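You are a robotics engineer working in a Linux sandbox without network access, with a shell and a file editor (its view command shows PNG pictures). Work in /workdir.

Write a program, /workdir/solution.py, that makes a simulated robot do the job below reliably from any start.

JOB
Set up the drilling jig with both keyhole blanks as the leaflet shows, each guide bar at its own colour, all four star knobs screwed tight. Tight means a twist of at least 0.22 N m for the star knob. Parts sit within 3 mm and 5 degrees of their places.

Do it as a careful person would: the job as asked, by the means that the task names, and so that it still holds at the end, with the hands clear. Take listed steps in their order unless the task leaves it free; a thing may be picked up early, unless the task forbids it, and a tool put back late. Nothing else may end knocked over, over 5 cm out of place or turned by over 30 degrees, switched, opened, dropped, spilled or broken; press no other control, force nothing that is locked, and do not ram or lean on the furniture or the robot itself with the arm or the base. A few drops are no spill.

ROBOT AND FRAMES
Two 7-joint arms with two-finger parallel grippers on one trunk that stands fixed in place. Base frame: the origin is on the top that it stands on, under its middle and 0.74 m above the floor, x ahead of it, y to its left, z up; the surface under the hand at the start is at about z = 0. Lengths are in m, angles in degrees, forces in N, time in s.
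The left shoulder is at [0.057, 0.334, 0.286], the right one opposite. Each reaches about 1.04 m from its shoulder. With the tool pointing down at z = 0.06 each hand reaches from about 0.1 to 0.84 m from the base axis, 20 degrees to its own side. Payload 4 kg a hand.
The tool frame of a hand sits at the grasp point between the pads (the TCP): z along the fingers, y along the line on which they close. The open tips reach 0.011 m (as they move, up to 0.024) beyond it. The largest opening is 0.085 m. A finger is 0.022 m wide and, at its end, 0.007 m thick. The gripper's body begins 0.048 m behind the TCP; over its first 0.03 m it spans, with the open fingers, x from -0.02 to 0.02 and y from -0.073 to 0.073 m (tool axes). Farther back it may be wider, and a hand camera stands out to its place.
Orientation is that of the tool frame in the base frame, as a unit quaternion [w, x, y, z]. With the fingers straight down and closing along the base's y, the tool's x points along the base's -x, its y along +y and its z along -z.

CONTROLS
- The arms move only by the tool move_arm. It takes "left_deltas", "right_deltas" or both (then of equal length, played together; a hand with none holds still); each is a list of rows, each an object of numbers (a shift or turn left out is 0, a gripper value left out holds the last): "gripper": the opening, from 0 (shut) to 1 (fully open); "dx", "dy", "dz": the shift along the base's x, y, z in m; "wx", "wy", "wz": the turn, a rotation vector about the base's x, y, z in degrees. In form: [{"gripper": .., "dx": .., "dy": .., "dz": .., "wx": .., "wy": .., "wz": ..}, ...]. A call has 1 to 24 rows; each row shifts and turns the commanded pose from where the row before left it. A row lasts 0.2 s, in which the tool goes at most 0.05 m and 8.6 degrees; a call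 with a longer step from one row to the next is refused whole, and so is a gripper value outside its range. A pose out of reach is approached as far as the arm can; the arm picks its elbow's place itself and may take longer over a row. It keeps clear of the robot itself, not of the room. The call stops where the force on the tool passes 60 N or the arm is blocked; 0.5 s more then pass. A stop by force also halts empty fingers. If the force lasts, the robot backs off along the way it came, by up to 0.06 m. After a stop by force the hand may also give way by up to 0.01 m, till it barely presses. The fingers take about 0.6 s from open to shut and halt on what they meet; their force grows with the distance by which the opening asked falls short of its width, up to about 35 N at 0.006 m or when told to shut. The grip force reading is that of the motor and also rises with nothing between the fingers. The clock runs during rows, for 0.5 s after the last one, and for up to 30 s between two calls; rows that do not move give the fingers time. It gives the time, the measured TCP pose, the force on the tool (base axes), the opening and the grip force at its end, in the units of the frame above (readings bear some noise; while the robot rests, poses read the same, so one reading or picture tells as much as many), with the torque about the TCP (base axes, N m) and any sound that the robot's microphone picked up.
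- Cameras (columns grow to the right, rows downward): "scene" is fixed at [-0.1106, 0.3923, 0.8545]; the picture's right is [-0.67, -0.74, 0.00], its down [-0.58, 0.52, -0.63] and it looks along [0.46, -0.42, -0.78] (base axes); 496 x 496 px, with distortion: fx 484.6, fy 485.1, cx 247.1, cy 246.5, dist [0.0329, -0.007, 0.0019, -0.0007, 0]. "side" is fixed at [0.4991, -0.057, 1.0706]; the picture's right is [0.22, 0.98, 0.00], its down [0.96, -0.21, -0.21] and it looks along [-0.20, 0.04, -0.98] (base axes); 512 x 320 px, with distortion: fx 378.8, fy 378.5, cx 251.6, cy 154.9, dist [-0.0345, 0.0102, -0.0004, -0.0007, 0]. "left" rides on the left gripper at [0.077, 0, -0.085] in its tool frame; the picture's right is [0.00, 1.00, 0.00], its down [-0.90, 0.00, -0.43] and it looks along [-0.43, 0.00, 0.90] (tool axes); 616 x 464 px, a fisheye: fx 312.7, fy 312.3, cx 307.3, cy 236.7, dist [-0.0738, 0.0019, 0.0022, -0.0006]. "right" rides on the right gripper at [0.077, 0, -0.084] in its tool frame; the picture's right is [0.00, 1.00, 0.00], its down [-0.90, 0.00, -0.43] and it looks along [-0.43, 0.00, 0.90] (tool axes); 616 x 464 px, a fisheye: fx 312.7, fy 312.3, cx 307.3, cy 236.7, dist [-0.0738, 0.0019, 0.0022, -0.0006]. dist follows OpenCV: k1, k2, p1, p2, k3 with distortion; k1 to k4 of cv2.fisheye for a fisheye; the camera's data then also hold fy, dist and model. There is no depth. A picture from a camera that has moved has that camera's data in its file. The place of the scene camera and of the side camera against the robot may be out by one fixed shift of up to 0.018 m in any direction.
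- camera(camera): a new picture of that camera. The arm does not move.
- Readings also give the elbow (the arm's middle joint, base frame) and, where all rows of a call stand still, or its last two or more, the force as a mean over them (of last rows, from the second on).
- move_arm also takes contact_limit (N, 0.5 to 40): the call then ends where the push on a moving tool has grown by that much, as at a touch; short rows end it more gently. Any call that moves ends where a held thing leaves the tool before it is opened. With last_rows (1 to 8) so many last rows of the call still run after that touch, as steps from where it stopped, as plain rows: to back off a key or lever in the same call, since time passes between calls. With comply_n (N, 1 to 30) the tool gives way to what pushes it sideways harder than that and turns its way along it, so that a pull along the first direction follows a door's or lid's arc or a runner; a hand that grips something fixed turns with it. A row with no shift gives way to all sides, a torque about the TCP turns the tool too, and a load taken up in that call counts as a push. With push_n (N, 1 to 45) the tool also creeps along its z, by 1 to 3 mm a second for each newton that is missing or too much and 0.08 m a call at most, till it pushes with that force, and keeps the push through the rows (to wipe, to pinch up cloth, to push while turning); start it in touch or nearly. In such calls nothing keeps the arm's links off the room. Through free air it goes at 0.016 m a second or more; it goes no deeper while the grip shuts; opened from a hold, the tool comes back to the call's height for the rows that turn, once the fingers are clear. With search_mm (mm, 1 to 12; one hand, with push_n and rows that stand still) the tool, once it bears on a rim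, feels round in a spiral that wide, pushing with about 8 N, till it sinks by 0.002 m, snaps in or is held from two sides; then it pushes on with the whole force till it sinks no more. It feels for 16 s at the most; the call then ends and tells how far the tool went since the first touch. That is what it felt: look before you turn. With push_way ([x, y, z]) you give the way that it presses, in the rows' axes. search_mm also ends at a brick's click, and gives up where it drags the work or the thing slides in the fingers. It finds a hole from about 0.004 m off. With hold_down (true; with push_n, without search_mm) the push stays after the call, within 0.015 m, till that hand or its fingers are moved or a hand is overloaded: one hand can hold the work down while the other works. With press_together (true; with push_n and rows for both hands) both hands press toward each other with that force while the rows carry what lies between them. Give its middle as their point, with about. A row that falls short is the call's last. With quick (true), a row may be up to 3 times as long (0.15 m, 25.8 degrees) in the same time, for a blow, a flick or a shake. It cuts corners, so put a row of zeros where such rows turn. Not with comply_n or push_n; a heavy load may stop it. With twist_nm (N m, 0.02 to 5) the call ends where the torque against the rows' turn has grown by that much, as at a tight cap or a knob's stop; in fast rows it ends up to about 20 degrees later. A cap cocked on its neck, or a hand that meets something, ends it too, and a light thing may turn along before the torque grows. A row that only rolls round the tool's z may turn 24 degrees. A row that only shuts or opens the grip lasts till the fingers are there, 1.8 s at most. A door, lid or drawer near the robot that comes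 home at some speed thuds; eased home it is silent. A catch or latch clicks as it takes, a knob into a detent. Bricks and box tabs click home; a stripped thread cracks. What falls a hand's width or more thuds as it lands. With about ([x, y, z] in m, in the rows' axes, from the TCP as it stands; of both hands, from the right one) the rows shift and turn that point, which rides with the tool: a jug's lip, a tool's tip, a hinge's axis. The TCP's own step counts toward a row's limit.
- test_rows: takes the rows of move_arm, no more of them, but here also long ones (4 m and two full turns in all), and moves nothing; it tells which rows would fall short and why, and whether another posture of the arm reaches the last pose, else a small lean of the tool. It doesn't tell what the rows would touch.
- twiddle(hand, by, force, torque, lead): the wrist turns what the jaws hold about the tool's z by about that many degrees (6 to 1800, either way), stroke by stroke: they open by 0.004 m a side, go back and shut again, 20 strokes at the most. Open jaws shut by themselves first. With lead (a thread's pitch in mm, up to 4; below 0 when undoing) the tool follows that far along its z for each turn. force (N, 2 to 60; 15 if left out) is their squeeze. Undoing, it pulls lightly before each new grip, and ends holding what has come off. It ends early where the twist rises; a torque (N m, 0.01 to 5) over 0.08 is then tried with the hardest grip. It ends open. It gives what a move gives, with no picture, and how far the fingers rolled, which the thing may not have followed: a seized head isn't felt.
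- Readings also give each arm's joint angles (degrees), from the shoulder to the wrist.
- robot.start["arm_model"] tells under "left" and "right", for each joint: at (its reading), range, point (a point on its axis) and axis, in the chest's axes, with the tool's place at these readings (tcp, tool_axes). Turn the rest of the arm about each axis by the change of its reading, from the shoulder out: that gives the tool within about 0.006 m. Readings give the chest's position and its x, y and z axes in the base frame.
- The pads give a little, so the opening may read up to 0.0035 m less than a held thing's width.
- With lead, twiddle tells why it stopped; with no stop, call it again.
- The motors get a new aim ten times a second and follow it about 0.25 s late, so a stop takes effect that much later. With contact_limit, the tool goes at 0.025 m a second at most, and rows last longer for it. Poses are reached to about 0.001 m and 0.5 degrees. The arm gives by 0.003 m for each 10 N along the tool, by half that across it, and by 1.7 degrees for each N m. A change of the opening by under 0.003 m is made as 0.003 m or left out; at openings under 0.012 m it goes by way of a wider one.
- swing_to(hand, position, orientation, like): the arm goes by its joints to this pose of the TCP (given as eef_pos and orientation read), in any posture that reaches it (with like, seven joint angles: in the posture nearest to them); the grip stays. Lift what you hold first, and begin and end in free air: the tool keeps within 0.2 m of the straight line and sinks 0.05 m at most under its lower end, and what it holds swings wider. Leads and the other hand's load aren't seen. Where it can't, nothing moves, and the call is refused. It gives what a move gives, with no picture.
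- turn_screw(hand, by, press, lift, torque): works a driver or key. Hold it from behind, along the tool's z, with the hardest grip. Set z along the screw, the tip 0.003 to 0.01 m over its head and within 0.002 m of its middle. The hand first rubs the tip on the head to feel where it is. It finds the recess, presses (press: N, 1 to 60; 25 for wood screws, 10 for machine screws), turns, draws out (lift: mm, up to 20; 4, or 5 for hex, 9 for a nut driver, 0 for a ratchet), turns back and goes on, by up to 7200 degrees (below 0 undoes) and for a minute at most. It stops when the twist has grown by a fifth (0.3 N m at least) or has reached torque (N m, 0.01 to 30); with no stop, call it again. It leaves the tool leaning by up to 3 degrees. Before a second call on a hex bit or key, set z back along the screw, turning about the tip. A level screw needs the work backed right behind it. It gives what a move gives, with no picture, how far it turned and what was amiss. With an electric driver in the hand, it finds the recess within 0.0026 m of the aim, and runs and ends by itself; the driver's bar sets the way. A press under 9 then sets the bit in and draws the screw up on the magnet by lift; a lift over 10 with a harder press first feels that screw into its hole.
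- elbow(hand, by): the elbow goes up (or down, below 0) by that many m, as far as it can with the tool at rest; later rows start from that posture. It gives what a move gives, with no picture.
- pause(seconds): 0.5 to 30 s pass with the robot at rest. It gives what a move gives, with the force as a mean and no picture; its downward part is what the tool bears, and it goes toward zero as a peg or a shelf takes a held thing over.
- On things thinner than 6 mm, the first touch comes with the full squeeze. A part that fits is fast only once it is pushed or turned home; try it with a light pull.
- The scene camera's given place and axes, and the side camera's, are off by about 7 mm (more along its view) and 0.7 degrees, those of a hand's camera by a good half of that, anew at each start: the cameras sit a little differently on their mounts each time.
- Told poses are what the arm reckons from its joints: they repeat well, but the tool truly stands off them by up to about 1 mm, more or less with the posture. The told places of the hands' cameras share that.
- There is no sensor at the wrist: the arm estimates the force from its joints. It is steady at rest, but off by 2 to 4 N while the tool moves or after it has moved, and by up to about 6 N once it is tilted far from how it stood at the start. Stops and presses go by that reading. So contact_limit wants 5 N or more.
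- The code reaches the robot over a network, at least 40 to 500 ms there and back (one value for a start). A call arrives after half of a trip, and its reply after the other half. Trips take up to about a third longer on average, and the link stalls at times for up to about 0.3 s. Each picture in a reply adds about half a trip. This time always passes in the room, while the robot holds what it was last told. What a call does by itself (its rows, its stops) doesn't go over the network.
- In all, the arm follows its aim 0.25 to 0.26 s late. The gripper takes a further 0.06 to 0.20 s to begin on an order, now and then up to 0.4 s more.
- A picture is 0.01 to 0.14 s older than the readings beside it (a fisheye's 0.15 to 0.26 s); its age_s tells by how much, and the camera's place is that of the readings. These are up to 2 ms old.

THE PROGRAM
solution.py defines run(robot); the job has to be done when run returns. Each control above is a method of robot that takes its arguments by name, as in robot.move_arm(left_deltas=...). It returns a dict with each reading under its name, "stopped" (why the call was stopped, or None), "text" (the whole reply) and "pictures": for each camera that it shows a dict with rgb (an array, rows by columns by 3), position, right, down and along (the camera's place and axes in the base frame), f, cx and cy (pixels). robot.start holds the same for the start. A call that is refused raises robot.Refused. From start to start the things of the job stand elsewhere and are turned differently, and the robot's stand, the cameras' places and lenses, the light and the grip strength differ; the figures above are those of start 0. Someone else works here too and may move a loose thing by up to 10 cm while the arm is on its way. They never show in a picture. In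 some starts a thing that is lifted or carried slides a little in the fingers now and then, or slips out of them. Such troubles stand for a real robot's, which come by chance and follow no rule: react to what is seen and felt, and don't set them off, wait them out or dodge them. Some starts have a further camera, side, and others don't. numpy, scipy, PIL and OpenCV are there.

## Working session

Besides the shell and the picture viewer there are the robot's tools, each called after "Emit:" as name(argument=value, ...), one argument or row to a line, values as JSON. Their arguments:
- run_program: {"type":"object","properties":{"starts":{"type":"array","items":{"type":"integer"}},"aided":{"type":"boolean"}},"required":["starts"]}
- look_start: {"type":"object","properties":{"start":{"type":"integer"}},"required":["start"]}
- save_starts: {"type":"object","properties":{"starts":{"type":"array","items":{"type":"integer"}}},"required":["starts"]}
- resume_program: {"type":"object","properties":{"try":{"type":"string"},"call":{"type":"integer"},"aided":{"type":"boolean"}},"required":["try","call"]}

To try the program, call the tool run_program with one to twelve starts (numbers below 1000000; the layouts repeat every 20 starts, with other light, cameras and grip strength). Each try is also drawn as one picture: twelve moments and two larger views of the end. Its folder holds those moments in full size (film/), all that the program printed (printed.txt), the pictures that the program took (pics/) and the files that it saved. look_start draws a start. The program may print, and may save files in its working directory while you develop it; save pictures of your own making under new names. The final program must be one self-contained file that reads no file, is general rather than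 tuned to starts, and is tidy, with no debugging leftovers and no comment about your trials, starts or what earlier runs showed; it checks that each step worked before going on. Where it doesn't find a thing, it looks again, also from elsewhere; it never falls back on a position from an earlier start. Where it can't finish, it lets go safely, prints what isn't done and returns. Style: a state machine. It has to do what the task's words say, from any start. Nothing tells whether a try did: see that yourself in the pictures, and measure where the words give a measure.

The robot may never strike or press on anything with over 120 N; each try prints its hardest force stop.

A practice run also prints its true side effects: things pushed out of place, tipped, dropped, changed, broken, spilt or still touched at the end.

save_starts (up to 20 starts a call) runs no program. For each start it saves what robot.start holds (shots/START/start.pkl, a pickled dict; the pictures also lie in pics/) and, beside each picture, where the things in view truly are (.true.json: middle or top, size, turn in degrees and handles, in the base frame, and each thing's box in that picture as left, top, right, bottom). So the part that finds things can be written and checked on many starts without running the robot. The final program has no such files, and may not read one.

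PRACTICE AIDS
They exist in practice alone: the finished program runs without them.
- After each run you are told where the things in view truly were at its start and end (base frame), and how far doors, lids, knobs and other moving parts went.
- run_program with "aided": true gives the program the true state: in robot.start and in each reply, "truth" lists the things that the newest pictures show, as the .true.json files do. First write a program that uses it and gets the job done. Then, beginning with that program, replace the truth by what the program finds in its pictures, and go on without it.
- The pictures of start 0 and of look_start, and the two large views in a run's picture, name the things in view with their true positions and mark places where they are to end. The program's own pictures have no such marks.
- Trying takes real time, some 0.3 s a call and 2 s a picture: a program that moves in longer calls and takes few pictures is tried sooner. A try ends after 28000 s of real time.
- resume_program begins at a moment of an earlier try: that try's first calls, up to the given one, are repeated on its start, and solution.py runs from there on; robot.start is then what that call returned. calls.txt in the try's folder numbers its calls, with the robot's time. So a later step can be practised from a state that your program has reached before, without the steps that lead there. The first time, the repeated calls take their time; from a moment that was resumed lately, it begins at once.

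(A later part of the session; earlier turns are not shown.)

Emit:
run_program(
  starts=[181,184,185,192,193,196,198,199,180,183,188,191],
)

```text
start 181: the program ran to its end; ended at 2048 s after 732 calls; force stops 0; side effects: none; picture: runs/048_start181/film.png
truly, at the start (base frame, m): locating pin middle [0.412, 0.161, 0.028], turned -90.0 degrees; locating pin middle [0.412, 0.125, 0.028], turned -90.0 degrees; locating pin middle [0.412, 0.089, 0.028], turned -90.0 degrees; locating pin middle [0.448, 0.161, 0.028], turned -90.0 degrees; locating pin middle [0.448, 0.125, 0.028], turned -90.0 degrees; locating pin middle [0.448, 0.089, 0.028], turned -90.0 degrees; backing strip middle [0.167, -0.192, 0.005], turned -87.0 degrees; keyhole blank middle [0.25, 0.233, 0.023], turned -90.0 degrees; blue guide bar middle [0.29, -0.184, 0.014], turned -83.0 degrees; drill bush middle [0.374, 0.081, 0.011], turned 103.0 degrees; drill bush middle [0.132, -0.003, 0.011], turned -56.0 degrees; backing strip middle [0.226, -0.225, 0.005], turned -87.0 degrees; keyhole blank middle [0.25, 0.357, 0.023], turned 90.0 degrees; red guide bar middle [0.346, -0.213, 0.014], turned -89.0 degrees; drill bush middle [0.38, 0.131, 0.011], turned 118.0 degrees; drill bush middle [0.416, 0.321, 0.011], turned 169.0 degrees
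truly, at the end (base frame, m): locating pin middle [0.192, 0.04, 0.028], turned -135.0 degrees; locating pin middle [0.194, -0.005, 0.028], turned -166.0 degrees; locating pin middle [0.336, 0.098, 0.028], turned -105.0 degrees; locating pin middle [0.336, 0.04, 0.028], turned -104.0 degrees; locating pin middle [0.336, -0.017, 0.028], turned -104.0 degrees; locating pin middle [0.194, 0.085, 0.028], turned -104.0 degrees; backing strip middle [0.311, 0.04, 0.023], turned -90.0 degrees; keyhole blank middle [0.265, 0.041, 0.033], turned -90.0 degrees; blue guide bar middle [0.218, 0.041, 0.042], turned -90.0 degrees; drill bush middle [0.312, -0.004, 0.058], turned 105.0 degrees; drill bush middle [0.217, 0.078, 0.058], turned -64.0 degrees; backing strip middle [0.217, 0.04, 0.023], turned -90.0 degrees; keyhole blank middle [0.265, 0.04, 0.042], turned -89.0 degrees; red guide bar middle [0.312, 0.041, 0.042], turned -90.0 degrees; drill bush middle [0.311, 0.086, 0.058], turned 138.0 degrees; drill bush middle [0.218, 0.003, 0.058], turned 109.0 degrees

start 184: the program ran to its end; ended at 2229 s after 769 calls; force stops 0; side effects: none; picture: runs/048_start184/film.png
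truly, at the start (base frame, m): locating pin middle [0.412, 0.111, 0.028], turned -90.0 degrees; locating pin middle [0.412, 0.075, 0.028], turned -90.0 degrees; locating pin middle [0.412, 0.039, 0.028], turned -90.0 degrees; locating pin middle [0.448, 0.111, 0.028], turned -90.0 degrees; locating pin middle [0.448, 0.075, 0.028], turned -90.0 degrees; locating pin middle [0.448, 0.039, 0.028], turned -90.0 degrees; backing strip middle [0.02, -0.233, 0.005], turned 177.0 degrees; keyhole blank middle [0.25, 0.183, 0.023], turned -90.0 degrees; blue guide bar middle [0.282, -0.233, 0.014], turned -91.0 degrees; drill bush middle [0.459, 0.211, 0.011], turned 148.0 degrees; drill bush middle [0.124, -0.143, 0.011], turned -24.0 degrees; backing strip middle [0.16, -0.28, 0.005], turned -96.0 degrees; keyhole blank middle [0.25, 0.307, 0.023], turned 90.0 degrees; red guide bar middle [0.373, -0.369, 0.014], turned -68.0 degrees; drill bush middle [0.427, 0.166, 0.011], turned 105.0 degrees; drill bush middle [0.451, 0.004, 0.011], turned -113.0 degrees
truly, at the end (base frame, m): locating pin middle [0.336, -0.067, 0.028], turned -105.0 degrees; locating pin middle [0.336, -0.01, 0.028], turned -91.0 degrees; locating pin middle [0.336, 0.048, 0.028], turned -60.0 degrees; locating pin middle [0.191, -0.01, 0.028], turned -75.0 degrees; locating pin middle [0.194, -0.055, 0.028], turned -75.0 degrees; locating pin middle [0.194, 0.035, 0.028], turned -61.0 degrees; backing strip middle [0.217, -0.01, 0.023], turned -90.0 degrees; keyhole blank middle [0.265, -0.01, 0.033], turned -90.0 degrees; blue guide bar middle [0.217, -0.011, 0.042], turned -90.0 degrees; drill bush middle [0.217, -0.048, 0.058], turned 92.0 degrees; drill bush middle [0.312, 0.034, 0.058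], turned 3.0 degrees; backing strip middle [0.312, -0.011, 0.023], turned -90.0 degrees; keyhole blank middle [0.266, -0.011, 0.042], turned -90.0 degrees; red guide bar middle [0.312, -0.011, 0.042], turned -90.0 degrees; drill bush middle [0.216, 0.027, 0.058], turned 62.0 degrees; drill bush middle [0.312, -0.056, 0.058], turned -132.0 degrees
LINE_UP: the backing strip isn't held as it should be
TIGHTEN: the knob doesn't go down its thread

start 185: the program ran to its end; ended at 2212 s after 788 calls; force stops 0; side effects: none; picture: runs/048_start185/film.png
truly, at the start (base frame, m): locating pin middle [0.462, 0.211, 0.028], turned -90.0 degrees; locating pin middle [0.462, 0.175, 0.028], turned -90.0 degrees; locating pin middle [0.462, 0.139, 0.028], turned -90.0 degrees; locating pin middle [0.498, 0.211, 0.028], turned -90.0 degrees; locating pin middle [0.498, 0.175, 0.028], turned -90.0 degrees; locating pin middle [0.498, 0.139, 0.028], turned -90.0 degrees; backing strip middle [0.157, -0.179, 0.005], turned -25.0 degrees; keyhole blank middle [0.3, 0.283, 0.023], turned -90.0 degrees; blue guide bar middle [0.34, -0.17, 0.014], turned -95.0 degrees; drill bush middle [0.44, -0.192, 0.011], turned -49.0 degrees; drill bush middle [0.138, -0.004, 0.011], turned 140.0 degrees; backing strip middle [0.282, -0.15, 0.005], turned -90.0 degrees; keyhole blank middle [0.3, 0.407, 0.023], turned 90.0 degrees; red guide bar middle [0.396, -0.161, 0.014], turned -91.0 degrees; drill bush middle [0.44, 0.349, 0.011], turned 31.0 degrees; drill bush middle [0.424, 0.191, 0.011], turned 49.0 degrees
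truly, at the end (base frame, m): locating pin middle [0.386, 0.033, 0.028], turned -119.0 degrees; locating pin middle [0.386, 0.09, 0.028], turned -104.0 degrees; locating pin middle [0.386, 0.148, 0.028], turned -29.0 degrees; locating pin middle [0.244, 0.135, 0.028], turned -120.0 degrees; locating pin middle [0.242, 0.09, 0.028], turned -119.0 degrees; locating pin middle [0.244, 0.045, 0.028], turned -119.0 degrees; backing strip middle [0.267, 0.091, 0.023], turned 90.0 degrees; keyhole blank middle [0.315, 0.09, 0.033], turned -90.0 degrees; blue guide bar middle [0.267, 0.09, 0.042], turned -90.0 degrees; drill bush middle [0.266, 0.053, 0.058], turned -46.0 degrees; drill bush middle [0.361, 0.045, 0.058], turned 167.0 degrees; backing strip middle [0.362, 0.09, 0.023], turned -90.0 degrees; keyhole blank middle [0.316, 0.089, 0.042], turned -90.0 degrees; red guide bar middle [0.361, 0.09, 0.042], turned -90.0 degrees; drill bush middle [0.267, 0.127, 0.058], turned -2.0 degrees; drill bush middle [0.361, 0.136, 0.058], turned 31.0 degrees
PICK: stopped on the way: stopped in row 4 (left hand): the held thing left the tool; the commanded pose is now the measured one

start 192: the program ran to its end; ended at 2171 s after 806 calls; force stops 0; side effects: none; picture: runs/048_start192/film.png
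truly, at the start (base frame, m): locating pin middle [0.412, 0.061, 0.028], turned -90.0 degrees; locating pin middle [0.412, 0.025, 0.028], turned -90.0 degrees; locating pin middle [0.412, -0.011, 0.028], turned -90.0 degrees; locating pin middle [0.448, 0.061, 0.028], turned -90.0 degrees; locating pin middle [0.448, 0.025, 0.028], turned -90.0 degrees; locating pin middle [0.448, -0.011, 0.028], turned -90.0 degrees; backing strip middle [0.415, -0.331, 0.005], turned -80.0 degrees; keyhole blank middle [0.25, 0.133, 0.023], turned -90.0 degrees; blue guide bar middle [0.293, -0.3, 0.014], turned -87.0 degrees; drill bush middle [0.376, 0.023, 0.011], turned 126.0 degrees; drill bush middle [0.191, -0.267, 0.011], turned 29.0 degrees; backing strip middle [0.097, -0.096, 0.005], turned 97.0 degrees; keyhole blank middle [0.25, 0.257, 0.023], turned 90.0 degrees; red guide bar middle [0.339, -0.301, 0.014], turned -91.0 degrees; drill bush middle [0.383, -0.022, 0.011], turned 60.0 degrees; drill bush middle [0.375, 0.127, 0.011], turned -64.0 degrees
truly, at the end (base frame, m): locating pin middle [0.192, -0.06, 0.028], turned -75.0 degrees; locating pin middle [0.194, -0.105, 0.028], turned -59.0 degrees; locating pin middle [0.194, -0.015, 0.028], turned -60.0 degrees; locating pin middle [0.336, -0.003, 0.028], turned -91.0 degrees; locating pin middle [0.336, -0.06, 0.028], turned -92.0 degrees; locating pin middle [0.336, -0.117, 0.028], turned -76.0 degrees; backing strip middle [0.217, -0.06, 0.023], turned -90.0 degrees; keyhole blank middle [0.265, -0.06, 0.033], turned -90.0 degrees; blue guide bar middle [0.217, -0.061, 0.042], turned -90.0 degrees; drill bush middle [0.312, -0.106, 0.058], turned 116.0 degrees; drill bush middle [0.218, -0.024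, 0.058], turned 39.0 degrees; backing strip middle [0.311, -0.061, 0.023], turned 90.0 degrees; keyhole blank middle [0.265, -0.061, 0.042], turned -90.0 degrees; red guide bar middle [0.312, -0.061, 0.042], turned -90.0 degrees; drill bush middle [0.312, -0.015, 0.058], turned 59.0 degrees; drill bush middle [0.218, -0.098, 0.058], turned -106.0 degrees
PICK: the fingers met something
PICK: the fingers didn't close on the star knob

start 193: the program ran to its end; ended at 2401 s after 858 calls; force stops 0; side effects: none; picture: runs/048_start193/film.png
truly, at the start (base frame, m): locating pin middle [0.462, 0.211, 0.028], turned -90.0 degrees; locating pin middle [0.462, 0.175, 0.028], turned -90.0 degrees; locating pin middle [0.462, 0.139, 0.028], turned -90.0 degrees; locating pin middle [0.498, 0.211, 0.028], turned -90.0 degrees; locating pin middle [0.498, 0.175, 0.028], turned -90.0 degrees; locating pin middle [0.498, 0.139, 0.028], turned -90.0 degrees; backing strip middle [0.17, -0.174, 0.005], turned -138.0 degrees; keyhole blank middle [0.3, 0.283, 0.023], turned -90.0 degrees; blue guide bar middle [0.335, -0.142, 0.014], turned -92.0 degrees; drill bush middle [0.171, 0.134, 0.011], turned 43.0 degrees; drill bush middle [0.431, 0.134, 0.011], turned 137.0 degrees; backing strip middle [0.287, -0.135, 0.005], turned -91.0 degrees; keyhole blank middle [0.3, 0.407, 0.023], turned 90.0 degrees; red guide bar middle [0.382, -0.15, 0.014], turned -90.0 degrees; drill bush middle [0.488, 0.329, 0.011], turned 100.0 degrees; drill bush middle [0.456, 0.081, 0.011], turned -137.0 degrees
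truly, at the end (base frame, m): locating pin middle [0.386, 0.148, 0.028], turned -104.0 degrees; locating pin middle [0.386, 0.09, 0.028], turned -105.0 degrees; locating pin middle [0.244, 0.045, 0.028], turned 75.0 degrees; locating pin middle [0.386, 0.033, 0.028], turned -119.0 degrees; locating pin middle [0.244, 0.135, 0.028], turned -120.0 degrees; locating pin middle [0.242, 0.09, 0.028], turned -120.0 degrees; backing strip middle [0.267, 0.09, 0.023], turned -90.0 degrees; keyhole blank middle [0.315, 0.09, 0.033], turned -89.0 degrees; blue guide bar middle [0.267, 0.09, 0.042], turned -90.0 degrees; drill bush middle [0.362, 0.136, 0.058], turned 20.0 degrees; drill bush middle [0.362, 0.046, 0.058], turned 144.0 degrees; backing strip middle [0.361, 0.091, 0.023], turned -90.0 degrees; keyhole blank middle [0.315, 0.091, 0.042], turned -89.0 degrees; red guide bar middle [0.361, 0.091, 0.042], turned -90.0 degrees; drill bush middle [0.267, 0.053, 0.058], turned 52.0 degrees; drill bush middle [0.268, 0.128, 0.058], turned -114.0 degrees
LINE_UP: stopped on the way: stopped (left hand): the held thing left the tool; the commanded pose is now the measured one
MISSING: the locating pin isn't in its place

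start 196: the program ran to its end; ended at 1930 s after 689 calls; force stops 0; side effects: none; picture: runs/048_start196/film.png
truly, at the start (base frame, m): locating pin middle [0.412, 0.161, 0.028], turned -90.0 degrees; locating pin middle [0.412, 0.125, 0.028], turned -90.0 degrees; locating pin middle [0.412, 0.089, 0.028], turned -90.0 degrees; locating pin middle [0.448, 0.161, 0.028], turned -90.0 degrees; locating pin middle [0.448, 0.125, 0.028], turned -90.0 degrees; locating pin middle [0.448, 0.089, 0.028], turned -90.0 degrees; backing strip middle [0.112, -0.175, 0.005], turned 140.0 degrees; keyhole blank middle [0.25, 0.233, 0.023], turned -90.0 degrees; blue guide bar middle [0.28, -0.223, 0.014], turned -86.0 degrees; drill bush middle [0.428, -0.082, 0.011], turned -9.0 degrees; drill bush middle [0.378, 0.119, 0.011], turned 126.0 degrees; backing strip middle [0.232, -0.2, 0.005], turned -90.0 degrees; keyhole blank middle [0.25, 0.357, 0.023], turned 90.0 degrees; red guide bar middle [0.343, -0.198, 0.014], turned -83.0 degrees; drill bush middle [0.368, 0.173, 0.011], turned -118.0 degrees; drill bush middle [0.441, 0.04, 0.011], turned -34.0 degrees
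truly, at the end (base frame, m): locating pin middle [0.194, -0.005, 0.028], turned -165.0 degrees; locating pin middle [0.336, 0.098, 0.028], turned -105.0 degrees; locating pin middle [0.336, 0.04, 0.028], turned -120.0 degrees; locating pin middle [0.194, 0.085, 0.028], turned -90.0 degrees; locating pin middle [0.192, 0.04, 0.028], turned -119.0 degrees; backing strip middle [0.217, 0.04, 0.023], turned 90.0 degrees; keyhole blank middle [0.265, 0.04, 0.033], turned -89.0 degrees; blue guide bar middle [0.217, 0.039, 0.042], turned -90.0 degrees; drill bush middle [0.217, 0.003, 0.058], turned -29.0 degrees; drill bush middle [0.311, 0.085, 0.058], turned 118.0 degrees; backing strip middle [0.311, 0.041, 0.023], turned -90.0 degrees; keyhole blank middle [0.266, 0.04, 0.042], turned -89.0 degrees; red guide bar middle [0.311, 0.039, 0.042], turned -90.0 degrees; drill bush middle [0.311, -0.006, 0.058], turned -146.0 degrees; drill bush middle [0.217, 0.076, 0.058], turned -53.0 degrees; star knob middle [0.311, 0.122, 0.071], turned -168.0 degrees

start 198: the program ran to its end; ended at 2039 s after 732 calls; force stops 0; side effects: none; picture: runs/048_start198/film.png
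truly, at the start (base frame, m): locating pin middle [0.462, 0.011, 0.028], turned -90.0 degrees; locating pin middle [0.462, -0.025, 0.028], turned -90.0 degrees; locating pin middle [0.462, -0.061, 0.028], turned -90.0 degrees; locating pin middle [0.498, 0.011, 0.028], turned -90.0 degrees; locating pin middle [0.498, -0.025, 0.028], turned -90.0 degrees; locating pin middle [0.498, -0.061, 0.028], turned -90.0 degrees; backing strip middle [0.166, -0.204, 0.005], turned 97.0 degrees; keyhole blank middle [0.3, 0.083, 0.023], turned -90.0 degrees; blue guide bar middle [0.342, -0.374, 0.014], turned -88.0 degrees; drill bush middle [0.424, -0.172, 0.011], turned 46.0 degrees; drill bush middle [0.518, -0.281, 0.011], turned 147.0 degrees; backing strip middle [0.207, -0.408, 0.005], turned 157.0 degrees; keyhole blank middle [0.3, 0.207, 0.023], turned 90.0 degrees; red guide bar middle [0.404, -0.365, 0.014], turned -81.0 degrees; drill bush middle [0.455, -0.26, 0.011], turned -102.0 degrees; drill bush middle [0.606, -0.371, 0.011], turned -42.0 degrees
truly, at the end (base frame, m): locating pin middle [0.386, -0.167, 0.028], turned -90.0 degrees; locating pin middle [0.386, -0.109, 0.028], turned -90.0 degrees; locating pin middle [0.386, -0.052, 0.028], turned -91.0 degrees; locating pin middle [0.244, -0.065, 0.028], turned -75.0 degrees; locating pin middle [0.242, -0.11, 0.028], turned -75.0 degrees; locating pin middle [0.244, -0.154, 0.028], turned -105.0 degrees; backing strip middle [0.362, -0.11, 0.023], turned 90.0 degrees; keyhole blank middle [0.316, -0.109, 0.033], turned -90.0 degrees; blue guide bar middle [0.267, -0.109, 0.042], turned -90.0 degrees; drill bush middle [0.362, -0.065, 0.058], turned 56.0 degrees; drill bush middle [0.268, -0.072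, 0.058], turned -166.0 degrees; backing strip middle [0.267, -0.109, 0.023], turned -90.0 degrees; keyhole blank middle [0.315, -0.109, 0.042], turned -90.0 degrees; red guide bar middle [0.362, -0.11, 0.042], turned -90.0 degrees; drill bush middle [0.362, -0.155, 0.058], turned -79.0 degrees; drill bush middle [0.268, -0.146, 0.058], turned 26.0 degrees
START_THREAD: the thread hasn't caught

start 199: the program ran to its end; ended at 2248 s after 711 calls; force stops 0; side effects: none; picture: runs/048_start199/film.png
truly, at the start (base frame, m): locating pin middle [0.462, 0.111, 0.028], turned -90.0 degrees; locating pin middle [0.462, 0.075, 0.028], turned -90.0 degrees; locating pin middle [0.462, 0.039, 0.028], turned -90.0 degrees; locating pin middle [0.498, 0.111, 0.028], turned -90.0 degrees; locating pin middle [0.498, 0.075, 0.028], turned -90.0 degrees; locating pin middle [0.498, 0.039, 0.028], turned -90.0 degrees; backing strip middle [0.062, -0.168, 0.005], turned -47.0 degrees; keyhole blank middle [0.3, 0.183, 0.023], turned -90.0 degrees; blue guide bar middle [0.339, -0.281, 0.014], turned -89.0 degrees; drill bush middle [0.515, -0.205, 0.011], turned -23.0 degrees; drill bush middle [0.258, -0.233, 0.011], turned -10.0 degrees; backing strip middle [0.184, -0.169, 0.005], turned -88.0 degrees; keyhole blank middle [0.3, 0.307, 0.023], turned 90.0 degrees; red guide bar middle [0.39, -0.284, 0.014], turned -86.0 degrees; drill bush middle [0.474, 0.174, 0.011], turned -56.0 degrees; drill bush middle [0.182, 0.003, 0.011], turned -150.0 degrees
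truly, at the end (base frame, m): locating pin middle [0.244, -0.056, 0.028], turned -95.0 degrees; locating pin middle [0.242, -0.01, 0.028], turned -75.0 degrees; locating pin middle [0.244, 0.035, 0.028], turned -75.0 degrees; locating pin middle [0.386, 0.047, 0.028], turned -120.0 degrees; locating pin middle [0.386, -0.01, 0.028], turned -90.0 degrees; locating pin middle [0.386, -0.068, 0.028], turned -78.0 degrees; backing strip middle [0.268, -0.01, 0.023], turned -90.0 degrees; keyhole blank middle [0.316, -0.012, 0.033], turned -90.0 degrees; blue guide bar middle [0.267, -0.011, 0.042], turned -90.0 degrees; drill bush middle [0.267, 0.026, 0.058], turned -31.0 degrees; drill bush middle [0.362, -0.056, 0.058], turned 10.0 degrees; backing strip middle [0.362, -0.011, 0.023], turned -90.0 degrees; keyhole blank middle [0.317, -0.013, 0.042], turned -90.0 degrees; red guide bar middle [0.362, -0.011, 0.042], turned -90.0 degrees; drill bush middle [0.268, -0.048, 0.058], turned -93.0 degrees; drill bush middle [0.362, 0.035, 0.058], turned -123.0 degrees
START_THREAD: the thread hasn't caught

start 180: the program ran to its end; ended at 2097 s after 697 calls; force stops 0; side effects: none; picture: runs/048_start180/film.png
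truly, at the start (base frame, m): locating pin middle [0.462, 0.111, 0.028], turned -90.0 degrees; locating pin middle [0.462, 0.075, 0.028], turned -90.0 degrees; locating pin middle [0.462, 0.039, 0.028], turned -90.0 degrees; locating pin middle [0.498, 0.111, 0.028], turned -90.0 degrees; locating pin middle [0.498, 0.075, 0.028], turned -90.0 degrees; locating pin middle [0.498, 0.039, 0.028], turned -90.0 degrees; backing strip middle [0.209, -0.243, 0.005], turned 91.0 degrees; keyhole blank middle [0.3, 0.183, 0.023], turned -90.0 degrees; blue guide bar middle [0.342, -0.25, 0.014], turned -90.0 degrees; drill bush middle [0.414, 0.299, 0.011], turned -158.0 degrees; drill bush middle [0.437, -0.312, 0.011], turned 65.0 degrees; backing strip middle [0.27, -0.265, 0.005], turned -89.0 degrees; keyhole blank middle [0.3, 0.307, 0.023], turned 90.0 degrees; red guide bar middle [0.39, -0.255, 0.014], turned -90.0 degrees; drill bush middle [0.304, -0.213, 0.011], turned -100.0 degrees; drill bush middle [0.561, -0.274, 0.011], turned 125.0 degrees
truly, at the end (base frame, m): locating pin middle [0.242, -0.01, 0.028], turned -75.0 degrees; locating pin middle [0.244, -0.055, 0.028], turned -120.0 degrees; locating pin middle [0.386, -0.01, 0.028], turned -91.0 degrees; locating pin middle [0.386, 0.048, 0.028], turned -121.0 degrees; locating pin middle [0.386, -0.067, 0.028], turned -76.0 degrees; locating pin middle [0.244, 0.035, 0.028], turned -60.0 degrees; backing strip middle [0.362, -0.01, 0.023], turned 90.0 degrees; keyhole blank middle [0.316, -0.009, 0.033], turned -91.0 degrees; blue guide bar middle [0.268, -0.009, 0.042], turned -90.0 degrees; drill bush middle [0.268, 0.028, 0.058], turned 150.0 degrees; drill bush middle [0.362, -0.055, 0.058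], turned 103.0 degrees; backing strip middle [0.267, -0.01, 0.023], turned -90.0 degrees; keyhole blank middle [0.316, -0.01, 0.042], turned -90.0 degrees; red guide bar middle [0.362, -0.01, 0.042], turned -90.0 degrees; drill bush middle [0.362, 0.035, 0.058], turned -75.0 degrees; drill bush middle [0.268, -0.046, 0.058], turned 169.0 degrees

start 183: the program ran to its end; ended at 2035 s after 771 calls; force stops 0; side effects: none; picture: runs/048_start183/film.png
truly, at the start (base frame, m): locating pin middle [0.462, 0.211, 0.028], turned -90.0 degrees; locating pin middle [0.462, 0.175, 0.028], turned -90.0 degrees; locating pin middle [0.462, 0.139, 0.028], turned -90.0 degrees; locating pin middle [0.498, 0.211, 0.028], turned -90.0 degrees; locating pin middle [0.498, 0.175, 0.028], turned -90.0 degrees; locating pin middle [0.498, 0.139, 0.028], turned -90.0 degrees; backing strip middle [0.149, -0.174, 0.005], turned -101.0 degrees; keyhole blank middle [0.3, 0.283, 0.023], turned -90.0 degrees; blue guide bar middle [0.337, -0.148, 0.014], turned -92.0 degrees; drill bush middle [0.439, 0.111, 0.008], turned 91.0 degrees; drill bush middle [0.504, -0.151, 0.011], turned 16.0 degrees; backing strip middle [0.23, -0.176, 0.005], turned -96.0 degrees; keyhole blank middle [0.3, 0.407, 0.023], turned 90.0 degrees; red guide bar middle [0.397, -0.163, 0.014], turned -92.0 degrees; drill bush middle [0.44, -0.055, 0.011], turned -69.0 degrees; drill bush middle [0.439, -0.135, 0.011], turned 101.0 degrees
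truly, at the end (base frame, m): locating pin middle [0.386, 0.033, 0.028], turned -117.0 degrees; locating pin middle [0.386, 0.09, 0.028], turned -104.0 degrees; locating pin middle [0.241, 0.09, 0.028], turned -135.0 degrees; locating pin middle [0.244, 0.045, 0.028], turned -105.0 degrees; locating pin middle [0.244, 0.135, 0.028], turned -119.0 degrees; backing strip middle [0.267, 0.09, 0.023], turned -90.0 degrees; keyhole blank middle [0.314, 0.09, 0.033], turned -90.0 degrees; blue guide bar middle [0.267, 0.089, 0.042], turned -90.0 degrees; drill bush middle [0.362, 0.136, 0.058], turned 45.0 degrees; drill bush middle [0.267, 0.053, 0.058], turned 58.0 degrees; backing strip middle [0.362, 0.089, 0.023], turned -90.0 degrees; keyhole blank middle [0.316, 0.09, 0.042], turned -90.0 degrees; red guide bar middle [0.362, 0.09, 0.042], turned -90.0 degrees; drill bush middle [0.361, 0.045, 0.058], turned -59.0 degrees; drill bush middle [0.268, 0.127, 0.058], turned 142.0 degrees; star knob middle [0.361, 0.008, 0.071], turned -111.0 degrees
PICK: the fingers didn't close on the drill bush

start 188: the program ran to its end; ended at 2179 s after 771 calls; force stops 0; side effects: none; picture: runs/048_start188/film.png
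truly, at the start (base frame, m): locating pin middle [0.462, 0.511, 0.028], turned -90.0 degrees; locating pin middle [0.462, 0.475, 0.028], turned -90.0 degrees; locating pin middle [0.462, 0.439, 0.028], turned -90.0 degrees; locating pin middle [0.498, 0.511, 0.028], turned -90.0 degrees; locating pin middle [0.498, 0.475, 0.028], turned -90.0 degrees; locating pin middle [0.498, 0.439, 0.028], turned -90.0 degrees; backing strip middle [0.086, 0.162, 0.005], turned 66.0 degrees; keyhole blank middle [0.3, 0.583, 0.023], turned -90.0 degrees; blue guide bar middle [0.337, 0.135, 0.014], turned -93.0 degrees; drill bush middle [0.159, 0.32, 0.011], turned 3.0 degrees; drill bush middle [0.179, 0.275, 0.011], turned 31.0 degrees; backing strip middle [0.272, 0.162, 0.005], turned -87.0 degrees; keyhole blank middle [0.3, 0.707, 0.023], turned 90.0 degrees; red guide bar middle [0.385, 0.163, 0.014], turned -93.0 degrees; drill bush middle [0.572, 0.061, 0.011], turned 174.0 degrees; drill bush middle [0.423, 0.372, 0.011], turned -22.0 degrees
truly, at the end (base frame, m): locating pin middle [0.385, 0.39, 0.028], turned -104.0 degrees; locating pin middle [0.244, 0.434, 0.028], turned 60.0 degrees; locating pin middle [0.244, 0.346, 0.028], turned -120.0 degrees; locating pin middle [0.241, 0.39, 0.028], turned -121.0 degrees; backing strip middle [0.267, 0.389, 0.023], turned 90.0 degrees; keyhole blank middle [0.314, 0.39, 0.033], turned -89.0 degrees; blue guide bar middle [0.267, 0.39, 0.042], turned -90.0 degrees; drill bush middle [0.361, 0.345, 0.058], turned -57.0 degrees; drill bush middle [0.36, 0.436, 0.058], turned -42.0 degrees; backing strip middle [0.361, 0.39, 0.023], turned -90.0 degrees; keyhole blank middle [0.313, 0.39, 0.042], turned -90.0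 degrees; red guide bar middle [0.361, 0.39, 0.042], turned -89.0 degrees; drill bush middle [0.267, 0.353, 0.058], turned -146.0 degrees; drill bush middle [0.267, 0.427, 0.058], turned -13.0 degrees; star knob middle [0.267, 0.308, 0.071], turned 127.0 degrees; star knob middle [0.361, 0.472, 0.071], turned -35.0 degrees
LET_GO: stopped on the way: stopped in row 1 (right hand): the held thing left the tool; the commanded pose is now the measured one

start 191: the program ran to its end; ended at 2283 s after 744 calls; force stops 0; side effects: none; picture: runs/048_start191/film.png
truly, at the start (base frame, m): locating pin middle [0.462, 0.111, 0.028], turned -90.0 degrees; locating pin middle [0.462, 0.075, 0.028], turned -90.0 degrees; locating pin middle [0.462, 0.039, 0.028], turned -90.0 degrees; locating pin middle [0.498, 0.111, 0.028], turned -90.0 degrees; locating pin middle [0.498, 0.075, 0.028], turned -90.0 degrees; locating pin middle [0.498, 0.039, 0.028], turned -90.0 degrees; backing strip middle [0.175, -0.31, 0.005], turned -86.0 degrees; keyhole blank middle [0.3, 0.183, 0.023], turned -90.0 degrees; blue guide bar middle [0.34, -0.29, 0.014], turned -82.0 degrees; drill bush middle [0.419, 0.236, 0.011], turned 105.0 degrees; drill bush middle [0.425, -0.034, 0.011], turned 14.0 degrees; backing strip middle [0.275, -0.283, 0.005], turned -86.0 degrees; keyhole blank middle [0.3, 0.307, 0.023], turned 90.0 degrees; red guide bar middle [0.407, -0.253, 0.014], turned -89.0 degrees; drill bush middle [0.167, -0.178, 0.011], turned 111.0 degrees; drill bush middle [0.558, -0.227, 0.011], turned 152.0 degrees
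truly, at the end (base frame, m): locating pin middle [0.244, -0.054, 0.028], turned -75.0 degrees; locating pin middle [0.242, -0.01, 0.028], turned -75.0 degrees; locating pin middle [0.244, 0.035, 0.028], turned -76.0 degrees; locating pin middle [0.386, 0.047, 0.028], turned -45.0 degrees; locating pin middle [0.386, -0.01, 0.028], turned -90.0 degrees; locating pin middle [0.386, -0.066, 0.028], turned -89.0 degrees; backing strip middle [0.267, -0.009, 0.023], turned -90.0 degrees; keyhole blank middle [0.316, -0.01, 0.033], turned -90.0 degrees; blue guide bar middle [0.267, -0.01, 0.042], turned -90.0 degrees; drill bush middle [0.267, 0.027, 0.058], turned 60.0 degrees; drill bush middle [0.361, 0.036, 0.058], turned 31.0 degrees; backing strip middle [0.362, -0.01, 0.023], turned -90.0 degrees; keyhole blank middle [0.315, -0.009, 0.042], turned -90.0 degrees; red guide bar middle [0.362, -0.01, 0.042], turned -90.0 degrees; drill bush middle [0.362, -0.055, 0.058], turned 134.0 degrees; drill bush middle [0.267, -0.047, 0.058], turned -170.0 degrees
PICK: the fingers met something
```

```bash
cd /workdir; cat dev/t90.py; ls runs/048_start199 runs/048_start199/film; python3 dev/t90.py runs/048_start199 runs/048_start188 runs/048_start184
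```

```text
exec(open('dev/rp.py').read())
top=[s for s in LEAFLET_STEPS if s.kind is BLANK][1]
full=[b for s in LEAFLET_STEPS if s.kind is not KNOB for b in placed(s.kind.solids,s.seat)]
over=STUD_SOLIDS+[b for s in LEAFLET_STEPS if s.kind in BARS.values() or s.kind is BUSH for b in placed(s.kind.solids,s.seat)]
for d in sys.argv[1:]:
    r=Run(d); out=[]
    for f in r.fs[38:]:
        p=r.pic(f,0.03)
        if apart(r.tool(p),p.plate)>0.11: continue
        pl=p.fit(PLATE.edges,p.plate,PLATE_PLAY,(4,3,2),placed(full,p.plate))
        P=pl.pose if pl.score>0.8 else p.plate
        fit=measure(BLANK,p,P@top.seat,4*MM,placed(over,P))
        if fit.score>0.8 and fit.count>45 and abs((fit.pose-P@top.seat)[2,3])<1.5*MM:
            out.append(f"{os.path.basename(f)[:5]}{mm((inverse(P@top.seat)@fit.pose)[:2,3])}")
    print(d[5:],' '.join(out),flush=True)
runs/048_start199:
calls.txt
film
film.png
pics
printed.txt
solution.py

runs/048_start199/film:
00_0s.png
01_64s.png
02_120s.png
03_178s.png
04_278s.png
05_438s.png
06_674s.png
07_880s.png
08_1085s.png
09_1377s.png
10_1800s.png
11_2248s.png
048_start199 396_l[1.1 -0.5] 415_l[0.9 -0.2] 421_l[1.4 -0.8] 453_l[1.1 -0.9] 476_l[1.3 -0.7] 547_l[2.0 -2.3] 649_l[3.7 -2.5] 660_l[3.9 -2.5] 738_l[2.3 -2.6]
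048_start188 418_l[-0.6 -0.2] 436_l[-1.1 -0.3] 442_l[-0.8 -0.7] 469_r[-1.2 0.1] 475_r[-0.9 0.1] 499_r[-0.9 -0.5] 577_l[-0.8 0.1] 608_l[-0.8 -0.1] 680_l[-0.7 -0.2] 791_r[-1.2 -0.1]
048_start184 460_r[0.5 0.5] 467_r[0.8 0.9] 504_l[-0.0 -0.1] 527_l[0.5 0.3] 560_l[0.7 -0.7] 592_l[0.7 -0.2] 718_l[1.6 -1.5] 759_l[1.3 -0.1] 791_l[1.3 -0.7]
```

View /workdir/runs/048_start199/film.png

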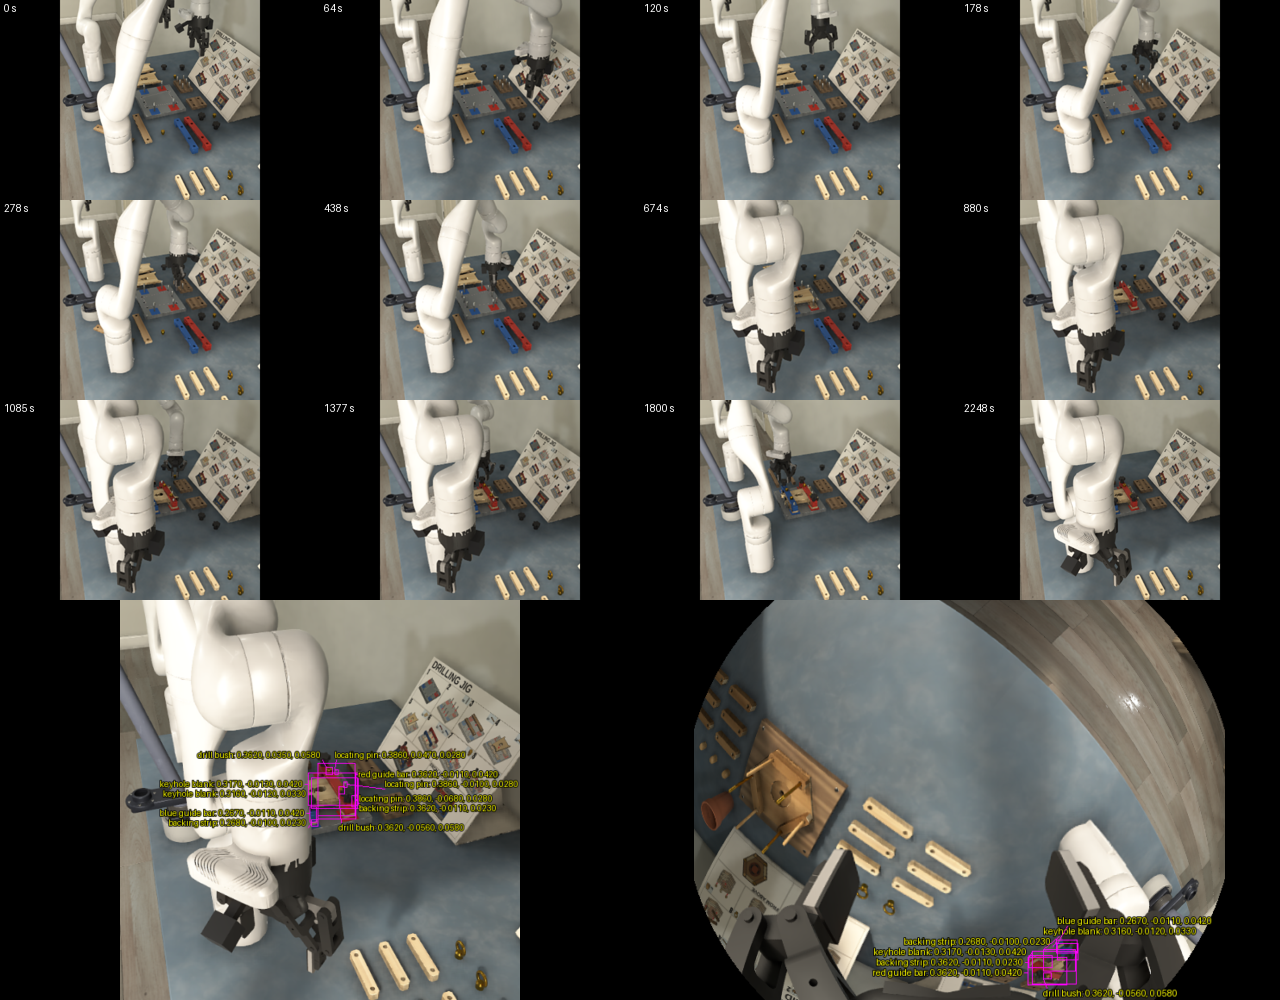

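```bash
cd /workdir && sed -n '385,640p' runs/048_start199/calls.txt | grep -v "swing_to\|pause" | cut -c1-150 | awk 'NR<=12 || /search|push_n|camera|twiddle/' | head -90; cat src/5_arm.py | sed -n 95,196p
```

```text
385 792.0 s camera
386 793.3 s move_arm
387 795.8 s move_arm
388 797.4 s move_arm
389 799.5 s move_arm
390 800.8 s move_arm
392 805.9 s move_arm
394 807.7 s camera
395 809.1 s move_arm
396 812.9 s move_arm
397 817.6 s move_arm
398 834.8 s move_arm
403 841.8 s camera
411 860.2 s camera
416 880.3 s camera
425 893.9 s camera
439 919.8 s camera
444 934.4 s camera
453 947.8 s camera
479 1010.8 s camera
484 1028.8 s camera
493 1045.6 s camera
504 1064.7 s camera
509 1080.1 s camera
518 1094.2 s camera
547 1151.2 s camera
552 1164.6 s camera
561 1184.3 s camera
567 1261.5 s twiddle
568 1323.0 s twiddle
569 1376.9 s twiddle
577 1390.5 s camera
582 1409.6 s camera
591 1428.3 s camera
601 1454.7 s camera
609 1543.0 s twiddle
610 1603.8 s twiddle
611 1657.8 s twiddle
619 1671.2 s camera
629 1704.9 s camera
638 1725.4 s camera
            points.append(apply(T, point))
            T = T @ shift(*point) @ turn(*((angle - zero) * axis)) @ shift(*-point)
        return T @ self.tool, (points[3], points[5])

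    def spine(self, links):
        """Points along the middle of the upper arm and the forearm."""
        elbow, wrist = links
        return np.vstack([np.linspace(self.shoulder, elbow, 7)[2:], np.linspace(elbow, wrist, 7)[1:]])

    def call(self, control, **arguments):
        self.calls += 1
        try:
            reply = getattr(self.robot, control)(**arguments)
        except self.robot.Refused as refusal:
            raise Refusal(f"{control} was refused: {refusal}") from None
        self.readings.update({key: value for key, value in reply.items() if key != "pictures"})
        return reply

    def rows(self, poses):
        steps = zip([self.aim] + poses, poses)
        return [dict(zip(ROW_KEYS, map(float, np.r_[B[:3, 3] - A[:3, 3], rotation_between(A, B) / DEG])))
                for A, B in steps]

    def forget_aim(self):
        self.aim, self.doubt = self.T, 10.0

    def follow(self, poses, free=True, opening=None, **options):
        """Run through the poses, one row each; gives why the arm stopped, or None.

        After a free move the reading scatters about the aim, so it refines what is known of the aim.
        """
        while poses:
            part, poses = poses[:24], poses[24:]
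            rows = self.rows(part)
            if opening is not None:
                rows[0]["gripper"], self.shut = float(np.clip(opening / FULL_OPENING, 0, 1)), opening == 0
            stopped = self.call("move_arm", **{self.name + "_deltas": rows}, **options)["stopped"]
            if stopped or "push_n" in options or "comply_n" in options:
                self.forget_aim()
                return stopped
            self.aim = part[-1]
        if free:
            gain = (self.doubt + 0.05) / (self.doubt + 1.05)
            self.aim = pose(self.aim[:3, 3] + gain * (self.T - self.aim)[:3, 3],
                            (turn(*gain * rotation_between(self.aim, self.T)) @ self.aim)[:3, :3])
            self.doubt = gain
        return None

    def move(self, goal, step=0.025, **options):
        return self.follow(between(self.aim, goal, step), **options)

    def glide(self, goal, step=0.025, **options):
        """A straight move on which nothing should be met."""
        stopped = self.move(goal, step, **options)
        if stopped:
            raise Setback("stopped on the way: " + stopped)

    def grip(self, opening):
        self.follow([self.aim], free=False, opening=opening)

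    def swing(self, goal, joints, splits=3):
        """Go by the joints; a swing that is refused is made in two halves."""
        x, y, z, w = Rotation.from_matrix(goal[:3, :3]).as_quat()
        try:
            stopped = self.call("swing_to", hand=self.name, position=goal[:3, 3].tolist(), orientation=[w, x, y, z],
                                like=(joints / DEG).tolist())["stopped"]
        except Refusal:
            if not splits:
                raise
            halfway = (self.joints + joints) / 2
            self.swing(self.forward(halfway)[0], halfway, splits - 1)
            self.swing(goal, joints, splits - 1)
            return
        self.forget_aim()
        if stopped:
            raise Setback("stopped on the way: " + stopped)

    def press(self, force, **options):
        """Push straight down until the hand sinks no further."""
        self.follow([self.aim] * (2 if options else 10), push_n=force, push_way=[0, 0, -1], **options)

    def rub(self, force, radius):
        """Go twice round a small circle while pushing down."""
        way = np.vstack([np.tile(circle(radius, corners=8), (2, 1)), np.zeros((3, 2))])
        self.follow([shift(*point) @ self.aim for point in way], push_n=force, push_way=[0, 0, -1])

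    def lower(self, z, limit):
        """Go straight down to height z; gives whether something was met before that."""
        return bool(self.move(shift(z=min(z - self.aim[2, 3], -MM)) @ self.aim, 4 * MM, contact_limit=limit))

    def rise(self, by, **options):
        """Go straight up; after a push the aim lies deeper than the hand, so a second move may be needed."""
        goal = shift(z=by) @ self.aim
        for _ in range(2):
            self.glide(goal, 0.01, **options)
            if abs((self.T - goal)[2, 3]) < 3 * MM:
                break

    def solids(self):
        elbow, wrist = self.forward(self.joints)[1]
        return [rod(self.shoulder, elbow, 0.05), rod(elbow, wrist, 0.05)] + placed(HAND_BODY, self.T)
```

```bash
cd /workdir && (python3 dev/t90.py runs/048_start18{0,1,3,5} runs/043_start163 & python3 dev/t90.py runs/048_start19{1,2,3,6,8}; wait)
```

```text
048_start180 396_l[0.7 -0.5] 414_l[0.6 -0.6] 421_l[0.8 -0.5] 449_l[0.7 -0.8] 472_l[1.1 -0.5] 550_l[1.2 -0.9] 629_r[1.6 0.6] 662_r[1.6 0.2] 725_r[1.5 -0.0]
048_start191 436_r[0.5 0.2] 477_r[0.3 -0.1] 499_r[0.1 -0.1] 618_r[0.2 0.1] 661_r[0.6 1.0] 693_r[0.6 0.4] 772_l[0.7 0.2]
048_start181 403_r[-0.0 0.2] 422_r[0.1 0.5] 432_r[0.2 0.8] 544_r[0.4 1.0] 578_l[-0.2 0.6] 658_l[1.0 -0.2] 724_l[0.4 0.7] 760_l[0.5 0.1]
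048_start192 407_r[0.2 -0.3] 425_r[-0.1 -0.6] 431_r[0.7 -0.3] 461_l[0.6 -0.1] 472_l[-0.1 -0.1] 480_l[0.7 0.4] 527_l[0.3 0.4] 578_l[0.4 -0.3] 604_l[0.5 -0.2] 713_l[0.7 -1.3] 831_l[0.6 -0.8]
048_start183 405_l[1.3 -0.0] 423_l[1.0 -0.5] 429_l[1.3 -0.5] 457_l[1.1 -0.4] 465_l[1.9 -0.0] 476_l[1.4 -0.2] 599_r[1.4 -0.0] 656_r[1.2 0.2] 694_r[1.2 0.6] 731_l[1.6 -0.3] 762_l[1.3 0.3] 799_r[1.5 0.1]
048_start193 494_l[1.1 -0.3] 512_l[0.8 -0.7] 521_l[0.2 -1.8] 549_l[0.2 -1.7] 562_l[0.2 -0.1] 604_r[1.3 0.2] 614_r[0.8 0.3] 645_r[0.9 0.3] 650_r[1.0 -0.1] 801_l[2.0 0.9] 842_l[0.5 0.9] 889_r[1.0 0.6]
048_start185 405_l[0.7 -0.3] 445_l[1.0 -0.6] 474_l[0.9 -0.6] 590_l[1.3 -0.2] 634_l[1.6 -0.6] 724_l[2.0 -1.2] 819_l[1.7 -0.9]
043_start163 405_l[1.8 -0.2] 423_l[1.7 -0.3] 429_l[1.9 -0.1] 457_l[1.8 -0.3] 466_l[2.5 -0.2] 476_l[2.1 -0.1] 529_l[2.3 0.5] 564_l[2.1 -0.7] 682_r[3.1 -0.7] 720_r[3.3 -0.0] 757_l[3.4 -0.8] 788_l[3.1 -0.5] 826_r[3.3 -0.7]
048_start196 404_r[0.2 -0.1] 434_r[1.0 0.8] 472_l[0.9 -0.3] 495_l[1.0 0.5] 644_l[2.0 -0.2] 677_l[1.0 0.5] 715_r[0.9 0.2]
048_start198 404_r[0.6 0.3] 422_r[-0.1 0.2] 428_r[0.4 0.1] 460_r[0.1 -0.1] 468_r[0.8 -0.1] 540_r[0.6 0.4] 572_r[0.5 0.7] 617_r[1.0 1.3] 627_r[0.9 1.4] 662_r[0.9 0.8] 760_r[0.8 0.7]
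```

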